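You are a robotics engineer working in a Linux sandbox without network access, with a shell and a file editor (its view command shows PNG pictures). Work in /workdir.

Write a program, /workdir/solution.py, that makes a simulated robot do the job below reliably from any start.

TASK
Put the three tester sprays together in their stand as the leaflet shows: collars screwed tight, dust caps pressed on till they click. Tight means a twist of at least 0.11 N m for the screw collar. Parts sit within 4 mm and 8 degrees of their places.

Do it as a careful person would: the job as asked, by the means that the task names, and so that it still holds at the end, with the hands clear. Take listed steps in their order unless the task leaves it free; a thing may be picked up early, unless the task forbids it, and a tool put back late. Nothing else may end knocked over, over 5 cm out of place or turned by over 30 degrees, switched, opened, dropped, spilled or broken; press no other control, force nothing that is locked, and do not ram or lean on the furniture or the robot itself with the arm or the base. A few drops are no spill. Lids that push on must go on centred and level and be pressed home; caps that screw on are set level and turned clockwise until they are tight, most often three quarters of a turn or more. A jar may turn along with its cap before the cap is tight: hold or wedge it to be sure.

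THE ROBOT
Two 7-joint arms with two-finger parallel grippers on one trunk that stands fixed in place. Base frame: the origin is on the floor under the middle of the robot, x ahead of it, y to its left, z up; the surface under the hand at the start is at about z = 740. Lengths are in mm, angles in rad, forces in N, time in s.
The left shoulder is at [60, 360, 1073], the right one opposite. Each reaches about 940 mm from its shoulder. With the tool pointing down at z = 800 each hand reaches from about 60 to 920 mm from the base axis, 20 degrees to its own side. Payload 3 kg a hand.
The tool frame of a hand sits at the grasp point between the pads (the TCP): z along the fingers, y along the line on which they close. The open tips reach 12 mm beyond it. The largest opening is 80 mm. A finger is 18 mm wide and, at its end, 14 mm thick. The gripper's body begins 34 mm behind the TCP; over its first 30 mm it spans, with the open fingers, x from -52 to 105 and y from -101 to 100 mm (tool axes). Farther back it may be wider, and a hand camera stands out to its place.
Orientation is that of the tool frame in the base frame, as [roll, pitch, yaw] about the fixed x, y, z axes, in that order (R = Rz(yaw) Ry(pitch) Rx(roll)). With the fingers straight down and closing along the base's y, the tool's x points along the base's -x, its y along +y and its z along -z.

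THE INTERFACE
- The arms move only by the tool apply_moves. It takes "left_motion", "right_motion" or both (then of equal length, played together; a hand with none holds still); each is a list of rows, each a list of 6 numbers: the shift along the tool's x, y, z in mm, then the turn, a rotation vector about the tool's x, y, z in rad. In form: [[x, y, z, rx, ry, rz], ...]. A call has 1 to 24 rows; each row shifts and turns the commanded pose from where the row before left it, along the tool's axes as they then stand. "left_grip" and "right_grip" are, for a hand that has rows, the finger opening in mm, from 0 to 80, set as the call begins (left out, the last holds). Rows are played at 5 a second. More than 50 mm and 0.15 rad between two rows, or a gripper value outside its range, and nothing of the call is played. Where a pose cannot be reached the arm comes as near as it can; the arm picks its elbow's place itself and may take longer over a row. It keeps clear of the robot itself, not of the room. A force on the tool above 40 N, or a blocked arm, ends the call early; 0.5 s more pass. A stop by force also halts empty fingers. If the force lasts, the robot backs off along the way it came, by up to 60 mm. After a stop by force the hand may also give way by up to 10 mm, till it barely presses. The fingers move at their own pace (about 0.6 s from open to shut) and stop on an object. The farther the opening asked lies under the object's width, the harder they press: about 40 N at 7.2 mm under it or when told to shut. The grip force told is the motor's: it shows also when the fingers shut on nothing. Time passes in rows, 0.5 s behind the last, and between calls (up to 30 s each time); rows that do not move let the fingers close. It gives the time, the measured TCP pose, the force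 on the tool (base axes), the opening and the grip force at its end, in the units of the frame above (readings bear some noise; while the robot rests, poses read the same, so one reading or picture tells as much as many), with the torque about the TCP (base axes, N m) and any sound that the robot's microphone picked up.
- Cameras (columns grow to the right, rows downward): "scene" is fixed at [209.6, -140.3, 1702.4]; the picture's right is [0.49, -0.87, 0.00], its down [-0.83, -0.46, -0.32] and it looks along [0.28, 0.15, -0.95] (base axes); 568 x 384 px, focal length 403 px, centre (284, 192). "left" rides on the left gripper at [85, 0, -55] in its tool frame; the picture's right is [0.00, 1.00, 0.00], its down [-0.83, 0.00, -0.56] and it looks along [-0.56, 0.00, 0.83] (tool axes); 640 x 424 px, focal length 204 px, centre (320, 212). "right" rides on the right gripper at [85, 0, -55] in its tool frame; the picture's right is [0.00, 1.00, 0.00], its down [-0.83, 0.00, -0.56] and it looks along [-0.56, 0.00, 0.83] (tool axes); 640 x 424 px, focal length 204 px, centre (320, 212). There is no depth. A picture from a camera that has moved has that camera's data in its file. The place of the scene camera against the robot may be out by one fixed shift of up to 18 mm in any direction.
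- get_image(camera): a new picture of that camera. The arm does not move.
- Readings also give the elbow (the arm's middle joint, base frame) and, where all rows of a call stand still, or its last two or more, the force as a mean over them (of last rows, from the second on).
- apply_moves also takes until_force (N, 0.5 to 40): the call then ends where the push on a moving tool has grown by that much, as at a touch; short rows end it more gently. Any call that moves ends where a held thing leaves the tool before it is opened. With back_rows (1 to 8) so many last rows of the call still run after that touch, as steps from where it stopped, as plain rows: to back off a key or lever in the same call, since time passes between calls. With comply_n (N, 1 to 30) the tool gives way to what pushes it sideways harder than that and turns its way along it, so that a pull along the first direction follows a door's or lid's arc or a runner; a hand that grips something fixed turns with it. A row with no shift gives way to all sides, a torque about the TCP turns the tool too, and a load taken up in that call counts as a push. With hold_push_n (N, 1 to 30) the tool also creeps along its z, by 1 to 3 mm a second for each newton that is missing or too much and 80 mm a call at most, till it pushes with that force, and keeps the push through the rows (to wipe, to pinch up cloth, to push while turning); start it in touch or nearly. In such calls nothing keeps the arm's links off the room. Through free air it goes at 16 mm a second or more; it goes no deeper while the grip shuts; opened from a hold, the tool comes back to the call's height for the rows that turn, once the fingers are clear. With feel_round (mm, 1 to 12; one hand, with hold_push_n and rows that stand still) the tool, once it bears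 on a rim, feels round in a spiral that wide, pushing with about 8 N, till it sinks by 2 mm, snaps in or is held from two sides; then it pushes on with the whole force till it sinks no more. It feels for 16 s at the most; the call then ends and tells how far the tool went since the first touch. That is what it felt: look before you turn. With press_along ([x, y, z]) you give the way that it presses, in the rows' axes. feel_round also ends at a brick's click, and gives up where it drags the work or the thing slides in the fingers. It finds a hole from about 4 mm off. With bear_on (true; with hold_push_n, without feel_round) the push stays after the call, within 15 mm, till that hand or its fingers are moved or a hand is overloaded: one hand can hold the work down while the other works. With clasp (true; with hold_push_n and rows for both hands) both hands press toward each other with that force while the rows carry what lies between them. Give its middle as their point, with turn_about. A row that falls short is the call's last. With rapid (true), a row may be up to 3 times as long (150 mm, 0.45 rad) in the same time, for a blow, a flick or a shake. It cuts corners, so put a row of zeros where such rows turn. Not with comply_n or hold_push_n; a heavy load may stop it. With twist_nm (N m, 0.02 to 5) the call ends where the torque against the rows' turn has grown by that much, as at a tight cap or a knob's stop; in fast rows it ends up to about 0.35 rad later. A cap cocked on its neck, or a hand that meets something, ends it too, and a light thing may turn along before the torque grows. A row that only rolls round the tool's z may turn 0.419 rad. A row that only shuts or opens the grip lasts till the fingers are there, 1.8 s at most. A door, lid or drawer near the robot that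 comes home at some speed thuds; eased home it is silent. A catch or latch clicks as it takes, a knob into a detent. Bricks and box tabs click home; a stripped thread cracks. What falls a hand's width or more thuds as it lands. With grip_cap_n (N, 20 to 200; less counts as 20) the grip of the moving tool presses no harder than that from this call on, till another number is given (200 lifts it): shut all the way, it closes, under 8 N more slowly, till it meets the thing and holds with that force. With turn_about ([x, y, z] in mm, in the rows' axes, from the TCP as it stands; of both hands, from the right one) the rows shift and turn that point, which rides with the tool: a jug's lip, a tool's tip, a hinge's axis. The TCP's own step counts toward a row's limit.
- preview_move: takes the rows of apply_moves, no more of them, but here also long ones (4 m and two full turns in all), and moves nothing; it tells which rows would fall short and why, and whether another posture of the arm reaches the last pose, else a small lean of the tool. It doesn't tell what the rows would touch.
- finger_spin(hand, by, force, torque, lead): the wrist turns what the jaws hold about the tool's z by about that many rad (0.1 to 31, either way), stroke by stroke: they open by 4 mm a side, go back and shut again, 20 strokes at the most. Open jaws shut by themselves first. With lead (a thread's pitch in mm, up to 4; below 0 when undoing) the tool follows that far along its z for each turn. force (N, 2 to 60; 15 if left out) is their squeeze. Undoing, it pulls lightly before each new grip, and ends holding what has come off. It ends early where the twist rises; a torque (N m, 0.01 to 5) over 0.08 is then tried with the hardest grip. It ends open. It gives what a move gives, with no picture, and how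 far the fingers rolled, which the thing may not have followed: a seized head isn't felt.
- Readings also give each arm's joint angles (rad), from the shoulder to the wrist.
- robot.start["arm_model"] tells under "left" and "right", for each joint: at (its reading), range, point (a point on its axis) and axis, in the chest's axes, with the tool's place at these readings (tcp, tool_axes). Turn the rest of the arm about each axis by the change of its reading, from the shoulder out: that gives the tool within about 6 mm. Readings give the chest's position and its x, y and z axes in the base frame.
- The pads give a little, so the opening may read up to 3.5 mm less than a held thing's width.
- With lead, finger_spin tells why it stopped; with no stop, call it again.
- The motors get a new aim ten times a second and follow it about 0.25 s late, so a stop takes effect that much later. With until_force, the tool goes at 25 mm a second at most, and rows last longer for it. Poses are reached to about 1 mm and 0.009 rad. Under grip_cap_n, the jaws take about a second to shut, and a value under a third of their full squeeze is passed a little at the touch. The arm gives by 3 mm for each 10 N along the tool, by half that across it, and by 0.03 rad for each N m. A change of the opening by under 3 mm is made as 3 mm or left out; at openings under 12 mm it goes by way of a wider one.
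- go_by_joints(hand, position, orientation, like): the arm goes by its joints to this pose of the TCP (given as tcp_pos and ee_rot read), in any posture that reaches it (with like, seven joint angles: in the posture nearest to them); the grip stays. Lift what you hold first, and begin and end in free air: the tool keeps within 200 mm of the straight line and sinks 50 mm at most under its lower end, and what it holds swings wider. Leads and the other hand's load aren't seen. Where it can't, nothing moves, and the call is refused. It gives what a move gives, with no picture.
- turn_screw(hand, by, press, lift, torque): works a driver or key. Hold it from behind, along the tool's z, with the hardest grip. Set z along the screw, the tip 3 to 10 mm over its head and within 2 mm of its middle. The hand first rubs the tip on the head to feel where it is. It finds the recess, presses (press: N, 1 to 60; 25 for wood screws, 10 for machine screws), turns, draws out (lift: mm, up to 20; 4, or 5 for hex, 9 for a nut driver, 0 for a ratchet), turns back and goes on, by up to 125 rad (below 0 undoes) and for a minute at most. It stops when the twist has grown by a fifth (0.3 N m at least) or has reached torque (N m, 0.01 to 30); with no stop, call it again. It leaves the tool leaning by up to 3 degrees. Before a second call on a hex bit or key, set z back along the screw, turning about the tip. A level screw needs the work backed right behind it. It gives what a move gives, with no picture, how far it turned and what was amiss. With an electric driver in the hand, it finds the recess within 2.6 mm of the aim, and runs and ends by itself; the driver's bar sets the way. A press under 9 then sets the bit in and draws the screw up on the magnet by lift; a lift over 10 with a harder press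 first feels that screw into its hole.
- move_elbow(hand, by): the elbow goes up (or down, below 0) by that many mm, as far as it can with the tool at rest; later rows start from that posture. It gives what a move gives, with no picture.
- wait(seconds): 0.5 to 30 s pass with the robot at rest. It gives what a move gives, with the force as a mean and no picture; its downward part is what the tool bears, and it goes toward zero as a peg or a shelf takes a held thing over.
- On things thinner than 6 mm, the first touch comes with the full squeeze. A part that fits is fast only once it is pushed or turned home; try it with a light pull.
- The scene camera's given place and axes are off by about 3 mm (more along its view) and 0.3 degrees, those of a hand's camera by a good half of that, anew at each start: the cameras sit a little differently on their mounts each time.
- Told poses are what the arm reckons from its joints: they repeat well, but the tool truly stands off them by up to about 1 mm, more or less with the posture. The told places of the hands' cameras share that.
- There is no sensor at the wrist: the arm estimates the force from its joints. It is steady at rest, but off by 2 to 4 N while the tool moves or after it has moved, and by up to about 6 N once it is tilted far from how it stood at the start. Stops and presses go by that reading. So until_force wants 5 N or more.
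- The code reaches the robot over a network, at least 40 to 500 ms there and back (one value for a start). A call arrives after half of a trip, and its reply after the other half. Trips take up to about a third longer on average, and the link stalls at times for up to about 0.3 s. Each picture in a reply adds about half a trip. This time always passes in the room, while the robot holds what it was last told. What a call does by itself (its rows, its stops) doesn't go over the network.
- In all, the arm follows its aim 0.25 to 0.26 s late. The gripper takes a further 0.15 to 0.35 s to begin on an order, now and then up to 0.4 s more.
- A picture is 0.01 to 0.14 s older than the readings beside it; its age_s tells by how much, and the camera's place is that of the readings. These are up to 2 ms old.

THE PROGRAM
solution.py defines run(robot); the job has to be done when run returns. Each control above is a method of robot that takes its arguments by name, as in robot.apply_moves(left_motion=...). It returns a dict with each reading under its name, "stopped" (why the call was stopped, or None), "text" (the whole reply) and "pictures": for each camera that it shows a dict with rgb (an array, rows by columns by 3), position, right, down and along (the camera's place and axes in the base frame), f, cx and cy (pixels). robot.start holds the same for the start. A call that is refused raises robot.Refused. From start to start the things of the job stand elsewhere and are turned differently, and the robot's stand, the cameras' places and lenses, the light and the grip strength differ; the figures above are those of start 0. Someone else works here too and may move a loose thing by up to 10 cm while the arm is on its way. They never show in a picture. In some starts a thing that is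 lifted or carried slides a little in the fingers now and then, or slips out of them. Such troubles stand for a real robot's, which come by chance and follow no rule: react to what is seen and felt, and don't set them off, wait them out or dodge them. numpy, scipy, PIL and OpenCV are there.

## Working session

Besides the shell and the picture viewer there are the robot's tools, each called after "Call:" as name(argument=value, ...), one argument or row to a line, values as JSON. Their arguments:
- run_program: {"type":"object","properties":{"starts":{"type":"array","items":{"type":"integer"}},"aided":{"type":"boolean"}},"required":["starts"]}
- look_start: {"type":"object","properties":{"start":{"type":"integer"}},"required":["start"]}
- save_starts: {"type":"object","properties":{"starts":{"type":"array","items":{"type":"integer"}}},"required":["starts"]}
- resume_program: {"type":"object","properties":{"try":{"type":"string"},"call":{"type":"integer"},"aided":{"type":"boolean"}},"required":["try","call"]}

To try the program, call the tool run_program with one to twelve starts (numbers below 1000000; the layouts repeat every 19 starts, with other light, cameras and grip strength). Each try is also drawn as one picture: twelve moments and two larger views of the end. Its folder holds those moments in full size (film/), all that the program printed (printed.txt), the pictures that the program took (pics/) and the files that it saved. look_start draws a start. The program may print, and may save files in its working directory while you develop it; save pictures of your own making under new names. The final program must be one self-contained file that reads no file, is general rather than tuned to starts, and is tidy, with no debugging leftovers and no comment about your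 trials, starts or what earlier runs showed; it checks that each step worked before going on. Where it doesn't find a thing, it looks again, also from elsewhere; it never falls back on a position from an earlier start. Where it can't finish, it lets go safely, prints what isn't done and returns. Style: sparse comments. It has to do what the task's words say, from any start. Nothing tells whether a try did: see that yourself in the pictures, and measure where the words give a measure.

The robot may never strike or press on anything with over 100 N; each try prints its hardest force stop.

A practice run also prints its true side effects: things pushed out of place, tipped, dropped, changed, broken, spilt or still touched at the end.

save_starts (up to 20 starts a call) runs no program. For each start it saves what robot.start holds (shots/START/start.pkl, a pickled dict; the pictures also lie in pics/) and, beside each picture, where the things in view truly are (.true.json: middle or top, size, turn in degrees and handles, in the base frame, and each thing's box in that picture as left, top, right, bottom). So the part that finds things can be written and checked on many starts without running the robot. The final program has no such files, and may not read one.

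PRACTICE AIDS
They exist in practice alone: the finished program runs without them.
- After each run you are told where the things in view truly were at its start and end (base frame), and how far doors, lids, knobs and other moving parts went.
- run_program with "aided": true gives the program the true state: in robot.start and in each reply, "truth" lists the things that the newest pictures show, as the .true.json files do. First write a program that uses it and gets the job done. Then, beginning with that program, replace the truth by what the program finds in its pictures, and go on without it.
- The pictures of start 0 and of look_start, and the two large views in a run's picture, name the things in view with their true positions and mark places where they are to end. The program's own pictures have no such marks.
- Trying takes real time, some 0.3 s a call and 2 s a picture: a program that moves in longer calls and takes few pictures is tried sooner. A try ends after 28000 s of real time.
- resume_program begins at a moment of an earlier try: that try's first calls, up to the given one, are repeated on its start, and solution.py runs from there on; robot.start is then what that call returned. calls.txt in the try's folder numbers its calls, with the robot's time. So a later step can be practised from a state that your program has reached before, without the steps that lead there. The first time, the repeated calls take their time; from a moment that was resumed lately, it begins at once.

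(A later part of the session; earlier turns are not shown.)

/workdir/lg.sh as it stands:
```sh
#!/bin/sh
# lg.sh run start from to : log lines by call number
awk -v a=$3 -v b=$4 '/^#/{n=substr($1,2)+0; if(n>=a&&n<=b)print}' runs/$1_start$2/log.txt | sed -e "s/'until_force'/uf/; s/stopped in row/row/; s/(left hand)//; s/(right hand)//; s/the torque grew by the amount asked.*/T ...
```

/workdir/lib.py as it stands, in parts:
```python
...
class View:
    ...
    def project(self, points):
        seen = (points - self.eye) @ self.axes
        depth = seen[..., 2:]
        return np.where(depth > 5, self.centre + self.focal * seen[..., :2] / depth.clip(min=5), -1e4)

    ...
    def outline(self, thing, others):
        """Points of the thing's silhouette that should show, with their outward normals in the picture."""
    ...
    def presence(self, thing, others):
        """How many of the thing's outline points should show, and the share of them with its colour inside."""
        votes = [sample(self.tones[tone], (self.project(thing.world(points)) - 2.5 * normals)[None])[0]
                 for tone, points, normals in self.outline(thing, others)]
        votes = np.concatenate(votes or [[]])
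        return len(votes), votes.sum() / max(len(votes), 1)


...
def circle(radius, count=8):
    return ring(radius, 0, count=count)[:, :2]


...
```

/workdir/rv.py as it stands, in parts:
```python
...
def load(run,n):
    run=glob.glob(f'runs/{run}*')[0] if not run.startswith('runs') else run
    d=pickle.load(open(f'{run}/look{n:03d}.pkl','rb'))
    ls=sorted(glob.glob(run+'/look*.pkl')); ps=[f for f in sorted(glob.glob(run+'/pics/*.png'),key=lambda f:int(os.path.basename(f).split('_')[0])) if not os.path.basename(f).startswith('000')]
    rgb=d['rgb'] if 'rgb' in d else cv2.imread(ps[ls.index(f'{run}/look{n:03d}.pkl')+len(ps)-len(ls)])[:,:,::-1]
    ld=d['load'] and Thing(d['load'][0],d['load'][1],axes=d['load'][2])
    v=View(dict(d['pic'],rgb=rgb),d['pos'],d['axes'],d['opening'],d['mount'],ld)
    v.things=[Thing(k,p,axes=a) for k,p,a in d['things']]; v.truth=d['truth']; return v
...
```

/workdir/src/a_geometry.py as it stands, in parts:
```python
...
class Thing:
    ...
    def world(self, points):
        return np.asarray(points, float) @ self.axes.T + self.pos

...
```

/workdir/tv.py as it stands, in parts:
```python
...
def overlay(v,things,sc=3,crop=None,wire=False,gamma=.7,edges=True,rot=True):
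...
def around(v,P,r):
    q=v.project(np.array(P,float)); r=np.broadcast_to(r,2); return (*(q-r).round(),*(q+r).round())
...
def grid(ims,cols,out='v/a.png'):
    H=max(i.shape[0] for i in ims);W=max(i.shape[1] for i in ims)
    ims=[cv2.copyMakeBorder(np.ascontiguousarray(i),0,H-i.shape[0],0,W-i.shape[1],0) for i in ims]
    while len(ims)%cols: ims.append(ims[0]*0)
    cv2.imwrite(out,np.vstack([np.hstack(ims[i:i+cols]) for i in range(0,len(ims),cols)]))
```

```bash
cd /workdir && python3 pecks.py 020 cap | cut -c1-110; for s in 0 4 5 6 7 9 11 12 15 16; do echo "$s: $(grep "until_force': [12]8" runs/020_start$s/log.txt | sed -E "s/^(#[0-9]+).*'until_force': ([0-9]+)\} \[[^ ]+ [^ ]+ ([0-9.]+)\].*op [0-9.]+ (heard)?.*/\1:\2N:\3\4/" | tr '\n' ' ')"; done; f() { echo "== $1"; ./lg.sh 020 $1 $2 $3 170 | grep -v "'grip': 80\|presence\|WITHDRAW" | sed -e 's/ Mz [-0-9.]*//; s/ real [0-9]*//; s/ dyaw.*after/ after/; s/: TOUCH//' ; }; f 15 364 379; f 4 380 395
```

```text
 0 #351  l yaw  -33 n 1   err  0.3  0.3 | fit d -0.3  0.1 | won  0.0  0.0 | z 897
 0 #393  r yaw   36 n 1   err -0.1  0.1 | fit d -0.1 -0.2 | won  0.0  0.0 | z 896
 0 #413  r yaw   37 n 1   err -0.8  0.2 | fit d  0.0 -0.1 | won  0.0  0.0 | z 896
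11 #247  l yaw  -29 n 1   err -1.0  0.4 | fit d -0.1 -0.0 | won  0.0  0.0 | z 897
11 #266  l yaw  -19 n 1   err -0.3  0.5 | fit d  0.1 -0.1 | won  0.0  0.0 | z 897
11 #286  l yaw  -19 n 1   err -0.1  0.1 | fit d -0.2 -0.1 | won  0.0  0.0 | z 897
12 #519  r yaw   32 n 1   err -0.2 -0.8 | fit d  0.1 -0.2 | won  0.0  0.0 | z 896
12 #536  r yaw   22 n 1   err  0.2 -0.4 | fit d  0.7  0.1 | won  0.0  0.0 | z 897
12 #557  r yaw   22 n 1   err -0.2 -0.1 | fit d -0.7  0.1 | won  0.0  0.0 | z 896
15 #254  l yaw  -38 n 1   err  0.1  0.3 | fit d -0.2  0.1 | won  0.0  0.0 | z 897
15 #273  l yaw  -39 n 1   err  0.2  0.3 | fit d -0.2  0.1 | won  0.0  0.0 | z 896
15 #296  r yaw   22 n 14 X err -0.8 -0.0 | fit d -0.1  0.0 | won  3.5  0.0 | z 903 903 903
15 #364  r yaw   21 n 1   err -0.5  0.5 | fit d -0.1  0.0 | won  0.0  0.0 | z 897
16 #286  l yaw  -17 n 2   err -0.3 -0.8 | fit d -0.2 -0.1 | won -1.5 -0.7 | z 902 896
16 #310  l yaw  -17 n 14 X err -0.3 -0.6 | fit d  0.1  0.0 | won -3.4  1.3 | z 903 903 903
16 #380  l yaw  -17 n 1   err -0.7 -0.5 | fit d  0.1 -0.1 | won  0.0  0.0 | z 896
16 #403  r yaw   33 n 1   err -0.3  0.8 | fit d  0.1  0.0 | won  0.0  0.0 | z 896
 4 #356  r yaw   25 n 2   err  0.0 -0.1 | fit d -0.3 -0.1 | won  1.6 -1.0 | z 903 897
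 4 #380  r yaw   25 n 1   err -0.4 -0.5 | fit d  1.0 -0.2 | won  0.0  0.0 | z 897
 5 #262  l yaw  -34 n 1   err -0.1  0.7 | fit d -0.1  0.0 | won  0.0  0.0 | z 897
 5 #283  r yaw   36 n 1   err -0.2 -0.4 | fit d  0.4  0.1 | won  0.0  0.0 | z 896
 5 #305  l yaw  -34 n 1   err  0.1  0.8 | fit d  0.1 -0.0 | won  0.0  0.0 | z 896
 6 #284  l yaw  -18 n 1   err  0.3 -0.3 | fit d -0.3 -0.1 | won  0.0  0.0 | z 896
 6 #304  l yaw  -18 n 1   err -0.7  0.6 | fit d  0.0  0.0 | won  0.0  0.0 | z 896
 6 #325  l yaw  -28 n 1   err -0.3  0.6 | fit d  0.0  0.1 | won  0.0  0.0 | z 895
 7 #282  l yaw  -17 n 1   err -0.0  0.1 | fit d -0.3 -0.1 | won  0.0  0.0 | z 897
 7 #301  l yaw  -27 n 1   err -0.0  0.1 | fit d -0.1 -0.0 | won  0.0  0.0 | z 897
 7 #320  l yaw  -28 n 1   err -0.1  0.2 | fit d  0.0  0.1 | won  0.0  0.0 | z 897
 9 #356  l yaw  -22 n 3   err  0.5  0.4 | fit d  0.2 -0.0 | won -1.3  1.1 | z 903 903 896
 9 #383  l yaw  -32 n 1   err -0.3  0.5 | fit d  0.1 -0.0 | won  0.0  0.0 | z 896
 9 #405  r yaw   28 n 1   err  0.5 -0.5 | fit d  0.3  0.1 | won  0.0  0.0 | z 897
0: #364:18N:917.8heard #405:18N:917.3heard #425:18N:917.3heard 
4: #372:18N:917.4heard #392:18N:918.6 #394:28N:918.5 #416:18N:918.7 #418:28N:918.5 #440:18N:918.7 #442:28N:918.5 
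5: #274:18N:917.5heard #296:18N:917.6heard #318:18N:917.3heard 
6: #296:18N:917.7heard #317:18N:917.7heard #336:18N:917.7heard 
7: #293:18N:917.3heard #312:18N:917.4heard #331:18N:917.4heard 
9: #375:18N:917.6heard #396:18N:917.8heard #418:18N:916.8heard 
11: #258:18N:917.5heard #278:18N:917.8heard #297:18N:919.0heard 
12: #549:18N:918.3heard #569:18N:918.2heard 
15: #265:18N:917.9heard #286:18N:917.7heard #377:18N:919.2 #379:28N:919.1 
16: #302:18N:917.9heard #394:18N:917.8heard #415:18N:917.1heard 
== 15
#364 626s   locate pump holder 6 True n 715 sh 0.63 d [-0.1 -0.2] 0.1 at [595.6 151.6 740.0] TRUE[-0.6 0.4 0.0] dyaw 0.3
#364 626s   locate stand 6 True n 3893 sh 0.83 d [-0.7 -0.1] 0.1 at [556.3 -46.3 740.0] TRUE[-0.3 0.3 0.0] dyaw -0.5
#364 626s   locate sign 6 True n 409 sh 0.85 d [0.0 0.0] -0.0 at [465.9 -14.0 750.0] TRUE[0.1 -0.0 0.0] dyaw -0.4
#364 626s PLACE cap
#367 636s   inhand cap n 95 sh 0.79 dfoot [0.1 0.0 -0.0] dpitch -0.0 before TRUE[-0.9 0.6 0.7] dya after TRUE[-0.8 0.7 0.6] dyaw -37.1
#367 636s   locate stand 1 True n 819 sh 0.82 d [0.6 0.2] -0.1 at [556.9 -46.1 740.0] TRUE[-0.9 0.1 0.0] dyaw -0.3
#367 636s   locate collar 1 True n 34 sh 0.76 d [0.2 0.1] 0.0 at [572.1 -123.4 857.0] TRUE[-1.1 0.4 0.0] dyaw 60.5
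#369 638s   inhand cap n 92 sh 0.77 dfoot [-0.0 0.0 0.0] dpitch -0.0 before TRUE[-0.2 0.1 0.1] dya after TRUE[-0.3 0.1 0.1] dyaw -37.1
#369 638s   locate stand 2 True n 1706 sh 0.82 d [0.1 -0.1] 0.0 at [557.0 -46.2 740.0] TRUE[-1.0 0.2 0.0] dyaw -0.4
#369 638s   locate collar 2 True n 101 sh 0.84 d [-0.1 0.0] 0.0 at [572.0 -123.4 857.0] TRUE[-1.0 0.4 0.0] dyaw 60.5
#369 638s SINK 
#371 643s     r 12 {uf: 6} [571.9 -123.5 896.6] yaw -2.768 F [-1.9 -2.8 1.6] op 27.00 row 12 
#372 645s     r 1 {'grip': 36.0} [571.9 -123.5 896.5] yaw -2.768 F [-1.7 -2.8 0.9] op 36.00 heard: snap
#374 646s   locate cap 1 True n 114 sh 0.96 d [-0.8 -0.3] 0.0 at [571.0 -123.8 874.0] TRUE[0.0 0.8 0.0] dyaw -37.2
#374 646s PRESS 
#375 648s     r 1 {'grip': 0.0} [572.1 -123.3 940.2] yaw -2.768 F [-1.5 -1.6 -0.7] op 0.00 
#377 651s     r 9 {uf: 18} [571.6 -123.1 919.2] yaw -2.768 F [-1.0 -3.8 1.6] op 0.00 row 7 
#379 655s     r 9 {uf: 28} [572.0 -122.9 919.1] yaw -2.768 F [-1.2 -1.9 1.0] op 0.00 row 9 
== 4
#380 733s PLACE cap
#382 736s   inhand cap n 97 sh 0.81 dfoot [-1.0 -0.0 1.6] dpitch -0.0 before TRUE[0.1 0.0 0.1] after TRUE[-0.8 -0.4 1.7] dyaw 32.2
#382 736s   locate stand 1 True n 814 sh 0.81 d [0.0 0.3] 0.0 at [681.2 -91.2 740.0] TRUE[0.8 0.2 0.0] dyaw 0.1
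#382 736s   locate collar 1 True n 30 sh 0.73 d [-0.7 -0.9] 0.0 at [692.7 -93.7 857.0] TRUE[0.3 -0.3 0.0] dyaw 18.8
#384 739s   inhand cap n 98 sh 0.82 dfoot [0.2 -0.0 -0.1] dpitch -0.0 before TRUE[-0.9 0.0 1.6] dya after TRUE[-0.6 0.1 1.5] dyaw 32.2
#384 739s   locate stand 2 True n 1668 sh 0.79 d [0.0 -0.1] -0.0 at [681.2 -91.3 740.0] TRUE[0.8 0.3 0.0] dyaw 0.1
#384 739s   locate collar 2 True n 80 sh 0.82 d [1.0 0.3] 0.0 at [693.8 -93.5 857.0] TRUE[-0.8 -0.5 0.0] dyaw 18.8
#384 739s SINK 
#386 744s     r 12 {uf: 6} [692.7 -93.7 896.6] yaw -2.705 F [-0.9 -1.1 0.9] op 27.00 row 12 
#387 746s     r 1 {'grip': 36.0} [692.7 -93.8 896.6] yaw -2.705 F [-0.9 -1.1 0.0] op 36.10 heard: snap
#389 748s   locate cap 1 True n 112 sh 0.96 d [-1.6 -0.9] 0.0 at [691.7 -94.3 874.0] TRUE[1.3 0.3 0.0] dyaw 33.2
#389 748s PRESS 
#390 750s     r 1 {'grip': 0.0} [692.5 -94.6 940.2] yaw -2.705 F [0.1 -1.8 0.1] op 0.00 
#392 754s     r 9 {uf: 18} [691.8 -93.0 918.6] yaw -2.705 F [-0.7 0.0 0.8] op 0.00 row 9 
#394 758s     r 9 {uf: 28} [693.1 -93.4 918.5] yaw -2.705 F [-2.7 -1.9 23.1] op 0.00 
#395 760s TROUBLE in press the cap did not click
```

```bash
cd /workdir && export OMP_NUM_THREADS=1; grep "PICK\|SURVEY" runs/020_start9/log.txt | cut -c1-105 | sed -n '8,17p'; grep -h presence runs/020_start*/log.txt | awk '$NF<0.3' | cut -c1-70; cat > r4.py <<'EOF'
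from rv import *
ims=[]
for a in sys.argv[1:]:
    run,n,kind=a.split(':'); v=load(run,int(n))
    t=min([t for t in v.things if t.kind==kind],key=lambda t:v.presence(t,v.things)[1]+(v.presence(t,v.things)[0]<30))
    box=around(v,t.world([0,0,20]),(50,50)); im=overlay(v,[],4,box,rot=False)
    for tone,pts,n in v.outline(t,v.things):
        for q in v.project(t.world(pts)): cv2.circle(im,tuple(np.round(((q-box[:2])*4-.5)*8).astype(int)),7,(0,0,255),-1,cv2.LINE_AA,3)
    ims.append(cv2.resize(im[::-1,::-1],(400,400)))
grid(ims,4)
EOF
python3 r4.py 020_start8:17:purple 020_start8:35:collar 020_start8:62:cap
```

```text
#115 223s PICK collar left cost 0 at [647. 235. 740.] yaw -10 pitch 0 to [715.  86. 863.] seat real 680
#163 324s PICK collar left cost 2 at [800. 251. 740.] yaw -90 pitch 0 to [711.   8. 863.] seat real 1084
#205 423s SURVEY  real 1471
#220 452s SURVEY  real 1535
#233 474s PICK pump holder left cost 0 at [775. 175. 740.] yaw 1 pitch 0 to [775. 235. 740.] spot real 15
#251 507s PICK collar left cost 11 at [807.  99. 740.] yaw -140 pitch 0 to [525.  75. 740.] spot real 167
#269 536s PICK pump holder left cost 0 at [775. 235. 740.] yaw 0 pitch 0 to [775. 175. 740.] spot real 17
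#287 567s PICK collar right cost 2 at [526.  75. 740.] yaw 10 pitch 0 to [708. -71. 863.] seat real 1844
#347 696s PICK cap left cost 2 at [546. 228. 740.] yaw -20 pitch 0 to [713.  85. 874.] seat real 2368
#376 746s PICK cap left cost 0 at [480. -73. 740.] yaw -40 pitch 0 to [712.   8. 874.] seat real 2518
#135 220s   presence collar [393.1 -285.6 740.0] 53 0.23
#39 62s   presence green [724.6 -114.8 740.0] 67 0.27
#68 130s   presence purple [554.1 -91.3 740.0] 38 0.27
#17 40s   presence purple [649.1 -249.1 740.0] 50 0.18
#35 78s   presence collar [563.5 -216.6 740.0] 35 0.12
```

View /workdir/v/a.png

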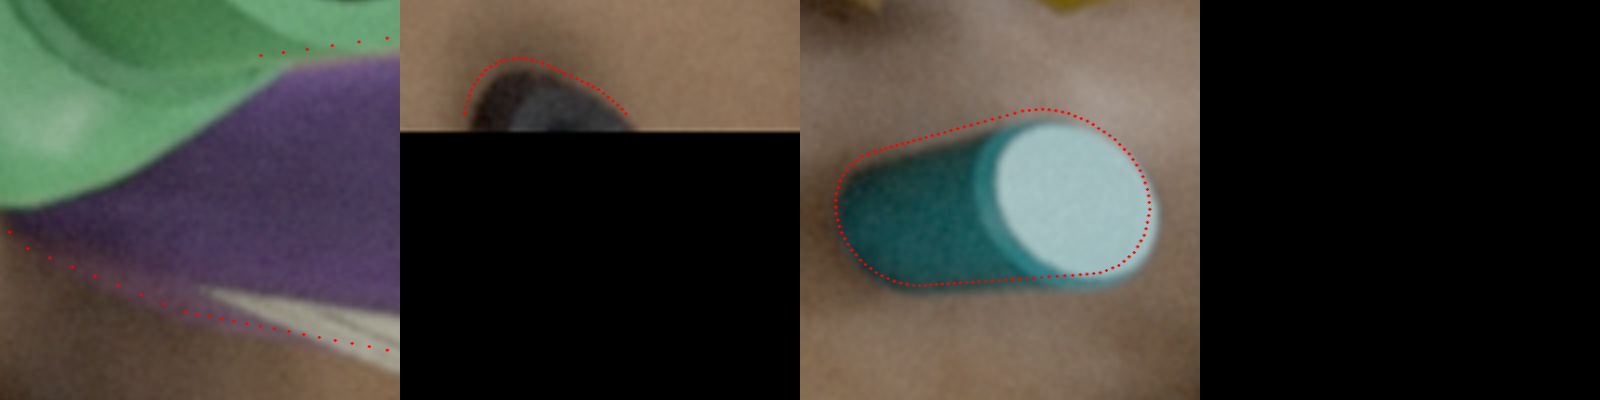

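```bash
cd /workdir && wc -l src/*.py && cat build.sh && cat src/a_geometry.py
```

```text
  165 src/a_geometry.py
  224 src/b_vision.py
  114 src/c_search.py
  188 src/d_arm.py
  299 src/e_plan.py
  492 src/f_job.py
  107 src/z_dev.py
 1589 total
#!/bin/sh
cd /workdir; cat src/[a-y]_*.py > lib.py
if [ "$1" = final ]; then cp lib.py solution.py; else cat lib.py src/z_dev.py > solution.py; fi
"""Puts three tester sprays together in their stand: bottles, pumps, collars, caps, then the sign."""
import collections
import functools
import itertools
import math
import re

import cv2
import numpy as np
from scipy.optimize import least_squares
from scipy.spatial import ConvexHull, cKDTree
from scipy.spatial.transform import Rotation

TABLE = 740.0
UP = np.array([0.0, 0.0, 1.0])


# ---------------------------------------------------------------- shapes

def spin(yaw):
    c, s = math.cos(yaw), math.sin(yaw)
    return np.array([[c, -s, 0], [s, c, 0], [0, 0, 1.0]])


def turn(vector):
    return Rotation.from_rotvec(vector).as_matrix()


def wrap(angle, period=2 * math.pi):
    return (angle + period / 2) % period - period / 2


def norm(vector):
    return float(np.linalg.norm(vector))


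class Solid:
    """A convex piece of one colour."""

    def __init__(self, points, tone):
        points = np.asarray(points, float)
        hull = ConvexHull(points)
        planes = np.unique(hull.equations.round(5), axis=0)
        self.points, self.faces, self.tone = points[hull.vertices], points[hull.simplices], tone
        self.normals, self.offsets = planes[:, :3], planes[:, 3]
        self.middle = self.points.mean(0)
        self.radius = np.linalg.norm(self.points - self.middle, axis=1).max()

    def cuts(self, eye, ends):
        rate = (ends - eye) @ self.normals.T + 1e-12
        share = -(self.normals @ eye + self.offsets) / rate
        enter = np.where(rate < 0, share, 0).max(1).clip(min=0)
        return enter < np.where(rate > 0, share, 1).min(1).clip(max=1)


def block(xs, ys, zs, tone):
    return Solid(list(itertools.product(xs, ys, zs)), tone)


def ring(radius, z, half=(0, 0), count=24):
    """A circle, or with half a rounded rectangle."""
    angles = (np.arange(count) + 0.5) * 2 * math.pi / count
    around = np.c_[np.cos(angles), np.sin(angles)]
    return np.c_[radius * around + np.sign(around) * half, np.full(count, float(z))]


def barrel(tone, *rings):
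    return Solid(np.vstack([ring(*r) for r in rings]), tone)


def trough(x, y, inner, wall, floor, top, flare):
    """Four walls, each with a lip that leans out by flare (sideways, up)."""
    solids = []
    for axis, side in itertools.product((0, 1), (-1, 1)):
        def section(out, z, thickness):
            corners = [(side * (inner[axis] / 2 + out + t), end * (inner[1 - axis] / 2 + wall), z)
                       for t in (0, thickness) for end in (-1, 1)]
            return [(x + c[axis], y + c[1 - axis], z) for c in corners]
        solids.append(Solid(section(0, floor, wall) + section(0, top, wall), 'black'))
        solids.append(Solid(section(0, top, wall) + section(flare[0], top + flare[1], flare[2]), 'black'))
    return solids


def bottle_shape(tone):
    half = (13.9, 6.8)
    return [barrel(tone, (9.1, 0, half), (11, 3, half), (11, 91.6, half), (9, 97.8, half), (5, 100.6, half)),
            barrel(tone, (11.9, 100.6), (11.9, 118)), barrel('mouth', (8.3, 117.9), (8.3, 118))]


COLOURS = ('purple', 'green', 'orange')
POCKETS = [np.array([x, 12.6, 10.0]) for x in (-78, 0, 78)]
SLOT = np.array([0, -27.5, 10.0])
SEAT_HEIGHTS = {'pump': 10.0, 'collar': 113.0, 'cap': 124.0}
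RACK = [np.array([0, y, 14.0]) for y in (-48, 0, 48)]
SHAPES = {
    **{tone: bottle_shape(tone) for tone in COLOURS},
    'pump': [barrel('white', (7.15, 110), (7.15, 137), (5.5, 138)), barrel('white', (11.1, 108), (11.1, 110)),
             barrel('white', (2.1, 74), (6, 82), (6, 108)), barrel('white', (2.1, 0), (2.1, 74))],
    'collar': [barrel('black', (15.6, 0), (15.6, 15.6)), barrel('black', (11, 15.6), (11, 22.5), (9.2, 24))],
    'cap': [barrel('teal', (13.5, 0), (13.5, 30.1), (11.7, 32))],
    'sign': [block((-90, 90), (-1.9, 1.9), (0, 34), 'yellow')],
    'stand': [block((-115, 115), (-47.5, 47.5), (0, 10), None),
              *[wall for x, y, _ in POCKETS for wall in trough(x, y, (51.5, 37.8), 4, 10, 32.1, (2.1, 1, 2.1))],
              *trough(*SLOT[:2], (181.1, 4.7), 4.2, 10, 13, (2.3, 3.2, 1.5))],
    'pump holder': [block((-30, 30), (-80, 80), (0, 8), 'wood'), block((-20, 20), (-78, 78), (112, 122), 'wood'),
                    block((-20, 20), (-78, -68), (8, 112), 'wood'), block((-20, 20), (68, 78), (8, 112), 'wood')],
    'sign holder': [block((-60, 60), (-20, 20), (0, 10), None), block((-50, 50), (-8, 8), (10, 18), None)],
    'leaflet': [Solid([(x, y, z) for x in (-215, 215) for y, z in ((-6, 0), (120, 268), (193, 0))], None)],
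}


class Thing:
    """A shape at a place; its origin is the middle of its foot. base: what it rides on; fast: screwed or pressed home."""

    def __init__(self, kind, pos, yaw=0.0, solids=None, axes=None):
        self.kind, self.pos = kind, np.array(pos, float)
        self.axes = spin(yaw) if axes is None else axes
        self.solids = solids or SHAPES[kind]
        self.base, self.index, self.fast = None, None, False

    @property
    def yaw(self):
        return math.atan2(self.axes[1, 0], self.axes[0, 0])

    @property
    def seated(self):
        return self.base is not None and self.base.kind == 'stand'

    def world(self, points):
        return np.asarray(points, float) @ self.axes.T + self.pos

    def local(self, points):
        return (np.asarray(points, float) - self.pos) @ self.axes

    def copy(self, pos=None, yaw=None):
        return Thing(self.kind, self.pos if pos is None else pos, solids=self.solids,
                     axes=self.axes if yaw is None else spin(yaw))

    def skin(self):
        return self.world(skin_of(self.kind))


@functools.lru_cache(None)
def skin_of(kind):
    """Points all over a shape's surface."""
    gap = 10.0 if kind == 'leaflet' else 4.0
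    points = []
    for solid in SHAPES[kind]:
        for a, b, c in solid.faces:
            n = int(max(norm(b - a), norm(c - a), norm(c - b)) / gap) + 1
            i, j = np.triu_indices(n + 1)
            points.append(a + np.outer(i / n, b - a) + np.outer((j - i) / n, c - a))
    points = np.vstack(points)
    return points[np.unique(np.round(points / gap), axis=0, return_index=True)[1]]


def hand_shape(opening):
    """What the hand's own camera sees of it, in tool axes."""
    solids = [block((-20, 20), (-104, 104), (-110, -34), None)]
    for side in (-1, 1):
        def section(inner, outer, z):
            return [(x, side * (opening / 2 + y), z) for x in (-9.5, 9.5) for y in (inner, outer)]
        solids.append(Solid(section(0.8, 14.5, 10.5) + section(0.8, 14.5, -5), 'black'))
        solids.append(Solid(section(8, 15, -5) + section(12, 27, -22) + section(0, 27, -36), None))
    return solids
```

```bash
cd /workdir && cat src/b_vision.py src/c_search.py
```

```text
# ---------------------------------------------------------------- pictures

CONTRAST = {'purple': (0, -1, 1), 'green': (-0.7, 1, -0.3), 'orange': (1, 0, -1), 'teal': (-1, 0.5, 0.5),
            'yellow': (0.4, 0.6, -1), 'black': (-0.5, -0.3, -0.2), 'white': (0.2, 0.2, 0.6),
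            'wood': (0.2, 0.7, -1), 'mouth': (-0.4, -0.4, -0.2)}


def tones_of(rgb):
    """Colour masks, after a white balance on the grey palm at the picture's foot and then on the table."""
    red, green, blue = np.moveaxis(np.log(cv2.GaussianBlur(rgb, (0, 0), 0.6) + 6), -1, 0)
    a, b, light = red - green, green - blue, rgb.max(-1)
    a -= np.median(a[-15:]) + 0.02
    b -= np.median(b[-15:])
    brown, level = (abs(a - 0.25) < 0.1) & (abs(b - a) < 0.1), 110.0
    if brown.sum() > 8000:
        a -= np.median(a[brown]) - 0.24
        b -= np.median(b[brown]) - 0.25
        level = np.median(light[brown])
    teal = (a < -0.33) & (abs(b + 0.05) < 0.17)
    black = ((light < 0.3 * level) | (light < 0.75 * level) & (abs(a + 0.02) < 0.13) & (abs(b) < 0.16)) & ~teal
    tones = {'purple': (a > 0.05) & (b < -0.25) & (light > 0.2 * level), 'green': (a < -0.22) & (b > 0.15),
             'orange': (a > 0.31) & (b > 0.5), 'yellow': (a > -0.05) & (a < 0.3) & (b > 0.4 + a),
             'teal': teal, 'black': black, 'table': (a > 0.11) & (a < 0.42) & (abs(b - a) < 0.11) & ~black,
             'wood': (a > 0.08) & (a < 0.5) & (b > a + 0.1) & (b < a + 0.5),
             'mouth': light < 0.6 * cv2.dilate(light, np.ones((9, 9))),
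             'white': (abs(a + 0.01) < 0.09) & (abs(b - 0.03) < 0.15) & (light > 0.8 * level)}
    return {name: mask.astype(np.float32) for name, mask in tones.items()}


def sample(image, pixels):
    pixels = np.clip(pixels - 0.5, -9, 9999).astype(np.float32)
    return cv2.remap(image, pixels, None, cv2.INTER_LINEAR, borderValue=0)


def camera_frame(picture):
    return np.array(picture['position'], float), np.array([picture[k] for k in ('right', 'down', 'along')], float).T


class View:
    """A hand camera's picture; mount is that camera's correction (shift and turn, tool axes)."""

    def __init__(self, picture, pos, axes, opening, mount, load=None):
        self.rgb = np.asarray(picture['rgb'], np.float32)
        self.tones = tones_of(self.rgb)
        self.focal, self.centre = picture['f'], np.array([picture['cx'], picture['cy']], float)
        self.told_eye, self.told_axes = camera_frame(picture)
        self.hand = Thing('hand', pos, solids=hand_shape(opening), axes=axes)
        self.opening = opening
        self.remount(mount)
        self.carry(load)

    def carry(self, load):
        self.load, self.carried = load, [self.hand, load] if load else [self.hand]
        self.open = np.float32(~self.cover(self.carried, grow=3))

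    def remount(self, mount):
        self.eye = self.told_eye + self.hand.axes @ mount[:3]
        self.axes = turn(self.hand.axes @ mount[3:]) @ self.told_axes

    def project(self, points):
        seen = (points - self.eye) @ self.axes
        depth = seen[..., 2:]
        return np.where(depth > 5, self.centre + self.focal * seen[..., :2] / depth.clip(min=5), -1e4)

    def ray(self, pixel):
        return self.axes @ np.append((pixel - self.centre) / self.focal, 1)

    def cover(self, things, grow=0, tone=None):
        mask = np.zeros(self.rgb.shape[:2], np.uint8)
        for thing in things:
            for solid in thing.solids:
                if tone is None or solid.tone == tone:
                    seen = (thing.world(solid.points) - self.eye) @ self.axes
                    if seen[:, 2].max() > 10:
                        pixels = self.centre - 0.5 + self.focal * seen[:, :2] / seen[:, 2:].clip(min=10)
                        hull = cv2.convexHull(np.round(pixels * 8).astype(np.int32))
                        cv2.fillConvexPoly(mask, hull, 1, shift=3)
        if grow:
            mask = cv2.dilate(mask, cv2.getStructuringElement(cv2.MORPH_ELLIPSE, (2 * grow + 1,) * 2))
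        return mask > 0

    def outline(self, thing, others):
        """Points of the thing's silhouette that should show, with their outward normals in the picture."""
        pieces = [(t, s) for t in dict.fromkeys([thing, *self.carried, *others]) for s in t.solids]
        found = []
        for solid in thing.solids:
            pixels = self.project(thing.world(solid.points))
            if solid.tone is None or pixels.min() < -3000:
                continue
            hull = cv2.convexHull(pixels.astype(np.float32), returnPoints=False)[:, 0]
            closed = np.append(hull, hull[0])
            steps = np.diff(pixels[closed], axis=0)
            run = np.append(0, np.cumsum(np.linalg.norm(steps, axis=1)))
            marks = np.arange(0.5, run[-1], max(1.5, run[-1] / 120))
            side = np.searchsorted(run, marks) - 1
            share = ((marks - run[side]) / np.diff(run)[side])[:, None]
            points = solid.points[closed[side]] * (1 - share) + solid.points[closed[side + 1]] * share
            normals = steps[side] @ [[0, -1], [1, 0]] / np.diff(run)[side, None]
            spots = thing.world(points)
            margin = normals @ self.axes[:, :2].T * ((spots - self.eye) @ self.axes[:, 2:] * 2.5 / self.focal)
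            at = self.project(spots)
            shows = (at > 4).all(1) & (at < np.array(self.rgb.shape[1::-1]) - 4).all(1)
            rays = spots - self.eye
            rays /= np.linalg.norm(rays, axis=1)[:, None]
            for owner, other in pieces:
                way = owner.world(other.middle) - self.eye
                if other is solid and owner is thing or \
                        not (way @ way - (rays @ way) ** 2 < (other.radius + 5) ** 2).any():
                    continue
                eye, outside = owner.local(self.eye), owner.local(spots + margin)
                beyond = eye + (outside - eye) * (4 if other.tone == solid.tone else 0.96)
                shows &= ~other.cuts(eye, beyond)
                shows &= ~other.cuts(eye, eye + (owner.local(spots - margin) - eye) * 0.96)
            if shows.any():
                found.append((solid.tone, points[shows], normals[shows]))
        return found

    def edges(self, thing, outline, reach):
        """Seeks an outline in the picture: points found, normals, where their edges lie, number sought."""
        steps = np.arange(-reach - 2, reach + 2.1, 0.5)
        matched, total = [(np.zeros((0, 3)), np.zeros((0, 2)), np.zeros((0, 2)))], 0
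        for tone, points, normals in outline:
            start = self.project(thing.world(points))
            path = start[:, None] + steps[:, None] * normals[:, None]
            level = cv2.GaussianBlur(sample(self.rgb, path) @ np.float32(CONTRAST[tone]), (5, 1), 1.0)
            inside = sample(self.tones[tone], path)
            fall = level[:, 3:-5] - level[:, 5:-3]
            fits = np.maximum(inside[:, :-8], inside[:, 2:-6]) * (1.2 - inside[:, 8:])
            peak = (fall >= level[:, 2:-6] - level[:, 4:-4]) & (fall > level[:, 4:-4] - level[:, 6:-2])
            merit = fall * fits * peak * np.exp(-0.5 * (steps[4:-4] / reach) ** 2)
            best, rows = merit.argmax(1) + 4, np.arange(len(points))
            before, top, after = (level[rows, best + k - 1] - level[rows, best + k + 1] for k in (-1, 0, 1))
            shift = steps[best] + 0.25 * (after - before) / np.maximum(2 * top - before - after, 1e-6)
            good = merit.max(1) > 2.5
            matched.append((points[good], normals[good], (start + shift[:, None] * normals)[good]))
            total += len(points)
        points, normals, pixels = (np.vstack(part) for part in zip(*matched))
        return points, normals, pixels, total

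    def presence(self, thing, others):
        """How many of the thing's outline points should show, and the share of them with its colour inside."""
        votes = [sample(self.tones[tone], (self.project(thing.world(points)) - 2.5 * normals)[None])[0]
                 for tone, points, normals in self.outline(thing, others)]
        votes = np.concatenate(votes or [[]])
        return len(votes), votes.sum() / max(len(votes), 1)


def misfit(view, thing, edges):
    points, normals, pixels, _ = edges
    return ((view.project(thing.world(points)) - pixels) * normals).sum(1)


def fit(thing, views, others, moves, reaches=(7, 4, 2.5, 2.5), about=(0, 0, 0)):
    """Lays the thing's outline on the pictures. moves: rows of (shift, turn), each scaled to its likely size.

    Returns the number of outline points that match and their share of those that should."""
    moves = np.array(moves, float)
    axes, pivot = thing.axes, thing.world(about)
    amounts = np.zeros(len(moves))

    def put(amounts):
        move = amounts @ moves
        thing.axes = turn(move[3:]) @ axes
        thing.pos = pivot + move[:3] - thing.axes @ about

    def residuals(amounts):
        put(amounts)
        return np.concatenate([misfit(v, thing, e) for v, e in zip(views, edges)] + [amounts * 0.7])

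    for reach in reaches:
        edges = [view.edges(thing, view.outline(thing, others), reach) for view in views]
        amounts = least_squares(residuals, amounts, loss='soft_l1' if reach > 3 else 'cauchy', f_scale=0.7,
                                max_nfev=15).x
        put(amounts)
    close = int((abs(residuals(amounts)[:-len(moves)]) < 1.2).sum())
    return close, close / max(1, sum(e[3] for e in edges))


def shifts(*vectors):
    return [np.r_[v, 0, 0, 0] for v in vectors]


def turns(*vectors):
    return [np.r_[0, 0, 0, v] for v in vectors]


SLIDE = shifts((20, 0, 0), (0, 20, 0))
SWIVEL = SLIDE + turns((0, 0, 0.4))


PAD_FACE = (9.0, 1.0, 9.27, -4.55, 10.05)


def calibrate(views):
    """Finds how a camera truly sits from the near faces of its hand's pads; None if they don't show."""
    x, inner, outer, back, tip = PAD_FACE
    likely = np.array([1.6] * 3 + [0.0023] * 3)

    def pad_outline(view):
        found = []
        for side in (-1, 1):
            corners = np.array([(x, side * (view.opening / 2 + y), z)
                                for y, z in ((outer, back), (outer, tip), (inner, tip))])
            pixels = view.project(view.hand.world(corners))
            for a, b, count in ((0, 1, 14), (1, 2, 9)):
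                normal = (pixels[b] - pixels[a]) @ [[0, -1], [1, 0]]
                normal *= np.sign(normal @ (pixels[1] - pixels.mean(0))) / norm(normal)
                points = corners[a] + np.linspace(0.2, 0.8, count)[:, None] * (corners[b] - corners[a])
                found.append(('black', points, np.tile(normal, (count, 1))))
        return found

    def residuals(amounts):
        for view in views:
            view.remount(amounts * likely)
        return np.concatenate([misfit(v, v.hand, e) for v, e in zip(views, edges)] + [amounts * 0.5])

    amounts = np.zeros(6)
    for reach in (10, 7, 4, 2.5, 2.5):
        edges = [view.edges(view.hand, pad_outline(view), reach) for view in views]
        amounts = least_squares(residuals, amounts, loss='soft_l1' if reach > 3 else 'cauchy', f_scale=0.5).x
        close = (abs(residuals(amounts)) < 0.8).sum() / sum(e[3] for e in edges)
    return amounts * likely if close > 0.6 else None


# ---------------------------------------------------------------- finding things

def spots(xs, ys):
    return np.array(list(itertools.product(xs, ys)), float)


def circle(radius, count=8):
    return ring(radius, 0, count=count)[:, :2]


def round_pattern(tone, height, radius):
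    return [(tone, height, circle(7, 6), 1), (tone, height, circle(radius + 16), -1.5),
            ('table', 0, circle(radius + 24), 0.3)]


# Where each kind shows which colour: (colour, height over the table, places, weight).
PATTERNS = {
    **{tone: [(tone, 8, circle(8, 4), 0.5), (tone, 88, circle(10, 6), 0.6), (tone, 108, circle(6, 4), 0.4),
              (tone, 100, circle(48), -1), (tone, 0, circle(50), -1.3), ('table', 0, circle(55), 0.3)]
       for tone in COLOURS},
    'cap': round_pattern('teal', 17, 13.5),
    'collar': round_pattern('black', 10, 15.6),
    'pump': [('white', 138, circle(3, 4), 1), ('white', 124, circle(7, 6), 0.7), ('wood', 122, circle(19), 0.7)],
    'stand': [('black', 22, spots((-106, -50, -28, 28, 50, 106), (0, 25)), 0.6),
              ('black', 22, spots((-90, -66, -12, 12, 66, 90), (-8, 33)), 0.6),
              ('black', 13, spots(range(-80, 81, 40), (-32, -23)), 0.5),
              ('yellow', 10, spots(range(-105, 106, 30), (-44,)), 0.7),
              ('white', 10, spots((-104, 104), (-34, -24)), 0.3),
              ('table', 0, spots(range(-90, 91, 45), (-60, 75)), 0.3)],
    'pump holder': [('white', 138, spots((-2, 2), (-48, 0, 48)), 0.7), ('white', 124, spots((-6, 6), (-48, 0, 48)), 0.5),
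                    ('wood', 122, spots((-14, 0, 14), (-72, -24, 24, 72)), 1),
                    ('wood', 122, spots((-36, 36), (-60, 0, 60)), -0.3)],
    'sign': [('yellow', 41, spots(range(-84, 85, 14), (0,)), 1), ('yellow', 18, spots((-82, -72, 72, 82), (0,)), 0.4),
             ('yellow', 30, spots((-102, 102), (0,)), -0.4), ('yellow', 30, spots(range(-80, 81, 40), (-30, 30)), -0.4),
             ('wood', 10, spots((-50, 0, 50), (-15, 15)), 0.3)],
    'leaflet': [('white', 10, spots(range(-200, 201, 20), (4,)), 1), ('white', 90, spots(range(-200, 201, 25), (34,)), 0.5),
                ('table', 0, spots(range(-200, 201, 20), (-10,)), 1), ('white', 10, spots((-230, -220, 220, 230), (4,)), -0.5)],
}
TURNS = {'stand': np.radians(np.arange(0, 360, 3)), 'pump holder': np.radians(np.arange(0, 180, 5)),
         'sign': np.radians(np.arange(0, 180, 2)), 'leaflet': np.radians(np.arange(-130, -49, 2))}
BENCH = ((240, 1100), (-480, 520))


def candidates(kind, views, known, area=BENCH, count=6):
    """The places where the kind's colour pattern suits the pictures best: (score, x, y, yaw)."""
    pattern = PATTERNS[kind]
    cell = 5.0 if kind == 'leaflet' else 3.0
    pad = int(max(np.linalg.norm(places, axis=1).max() for _, _, places, _ in pattern) / cell) + 2
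    xs, ys = (np.arange(low - pad * cell, high + pad * cell, cell) for low, high in area)
    grid = np.stack(np.meshgrid(xs, ys, [TABLE], indexing='ij'), -1)[:, :, 0]
    clear = [view.open * ~view.cover(known, grow=2) for view in views]
    layers = []
    for tone, height, places, weight in pattern:
        pixels = [view.project(grid + height * UP) for view in views]
        votes = sum(sample((2 * v.tones[tone] - 1 if weight > 0 else v.tones[tone]) * c, p)
                    for v, c, p in zip(views, clear, pixels))
        seen = sum(sample(c, p) for c, p in zip(clear, pixels))
        layers.append((places, votes / (seen + 0.3) * np.float32(weight / len(places))))
    rows, columns = len(xs) - 2 * pad, len(ys) - 2 * pad
    best, yaws = np.full((rows, columns), -9.0), np.zeros((rows, columns))
    for yaw in TURNS.get(kind, [0.0]):
        score = np.zeros((rows, columns), np.float32)
        for places, layer in layers:
            for i, j in np.round(places @ spin(yaw)[:2, :2].T / cell).astype(int) + pad:
                score += layer[i:i + rows, j:j + columns]
        yaws[score > best] = yaw
        best = np.maximum(best, score)
    best = cv2.GaussianBlur(best, (0, 0), 0.7) / sum(max(entry[3], 0) for entry in pattern)
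    found, apart = [], 300 if kind == 'leaflet' else 27
    for _ in range(count):
        i, j = np.unravel_index(best.argmax(), best.shape)
        found.append((best[i, j], xs[i + pad], ys[j + pad], yaws[i, j]))
        best[np.hypot(*np.ogrid[-i:rows - i, -j:columns - j]) * cell < apart] = -9
    return found


def moves_of(kind):
    return SLIDE if kind in ('cap', 'collar', 'pump') else SWIVEL


def search(kind, count, views, known, area=BENCH):
    """Up to count things of the kind that the pictures show, besides those known."""
    found = []
    for score, x, y, yaw in candidates(kind, views, known, area, count + 2):
        if score < 0.3:
            break
        if kind == 'leaflet':
            found += [(score, Thing(kind, (x, y, TABLE), yaw))] * int(score > 0.5)
            continue
        for start in np.radians((0, 45, 90, 135)) if kind in COLOURS else [yaw]:
            thing = Thing(kind, (x, y, TABLE + 10 * (kind == 'sign')), start)
            matched, share = fit(thing, views, known, moves_of(kind), (10, 7, 4, 2.5, 2.5))
            if matched > 30 and share > 0.35:
                found.append((score + share, thing))
    best = []
    for _, thing in sorted(found, key=lambda entry: -entry[0]):
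        if len(best) < count and all(norm(thing.pos - other.pos) > 24 for other in best):
            best.append(thing)
    return best


def find_clutter(views, known):
    """Points on all that is neither bare table nor known: small patches are low things, wide ones flat or floor."""
    cells = np.stack(np.meshgrid(np.arange(200, 1000, 6.0), np.arange(-480, 620, 6.0), [TABLE], indexing='ij'), -1)[:, :, 0]
    bare = seen = 0
    for view in views:
        clear, pixels = view.open * ~view.cover(known, grow=4), view.project(cells)
        bare, seen = bare + sample(view.tones['table'] * clear, pixels), seen + sample(clear, pixels)
    taken = cv2.morphologyEx(np.uint8((seen > 0.5) & (bare < 0.3 * seen)), cv2.MORPH_OPEN, np.ones((4, 4)))
    _, patches, sizes, _ = cv2.connectedComponentsWithStats(taken)
    cells[..., 2] += np.where(sizes[patches, cv2.CC_STAT_AREA] > 1000, -3, 19)
    return cells[(taken > 0) & (np.indices(taken.shape).sum(0) % 2 == 0)]
```

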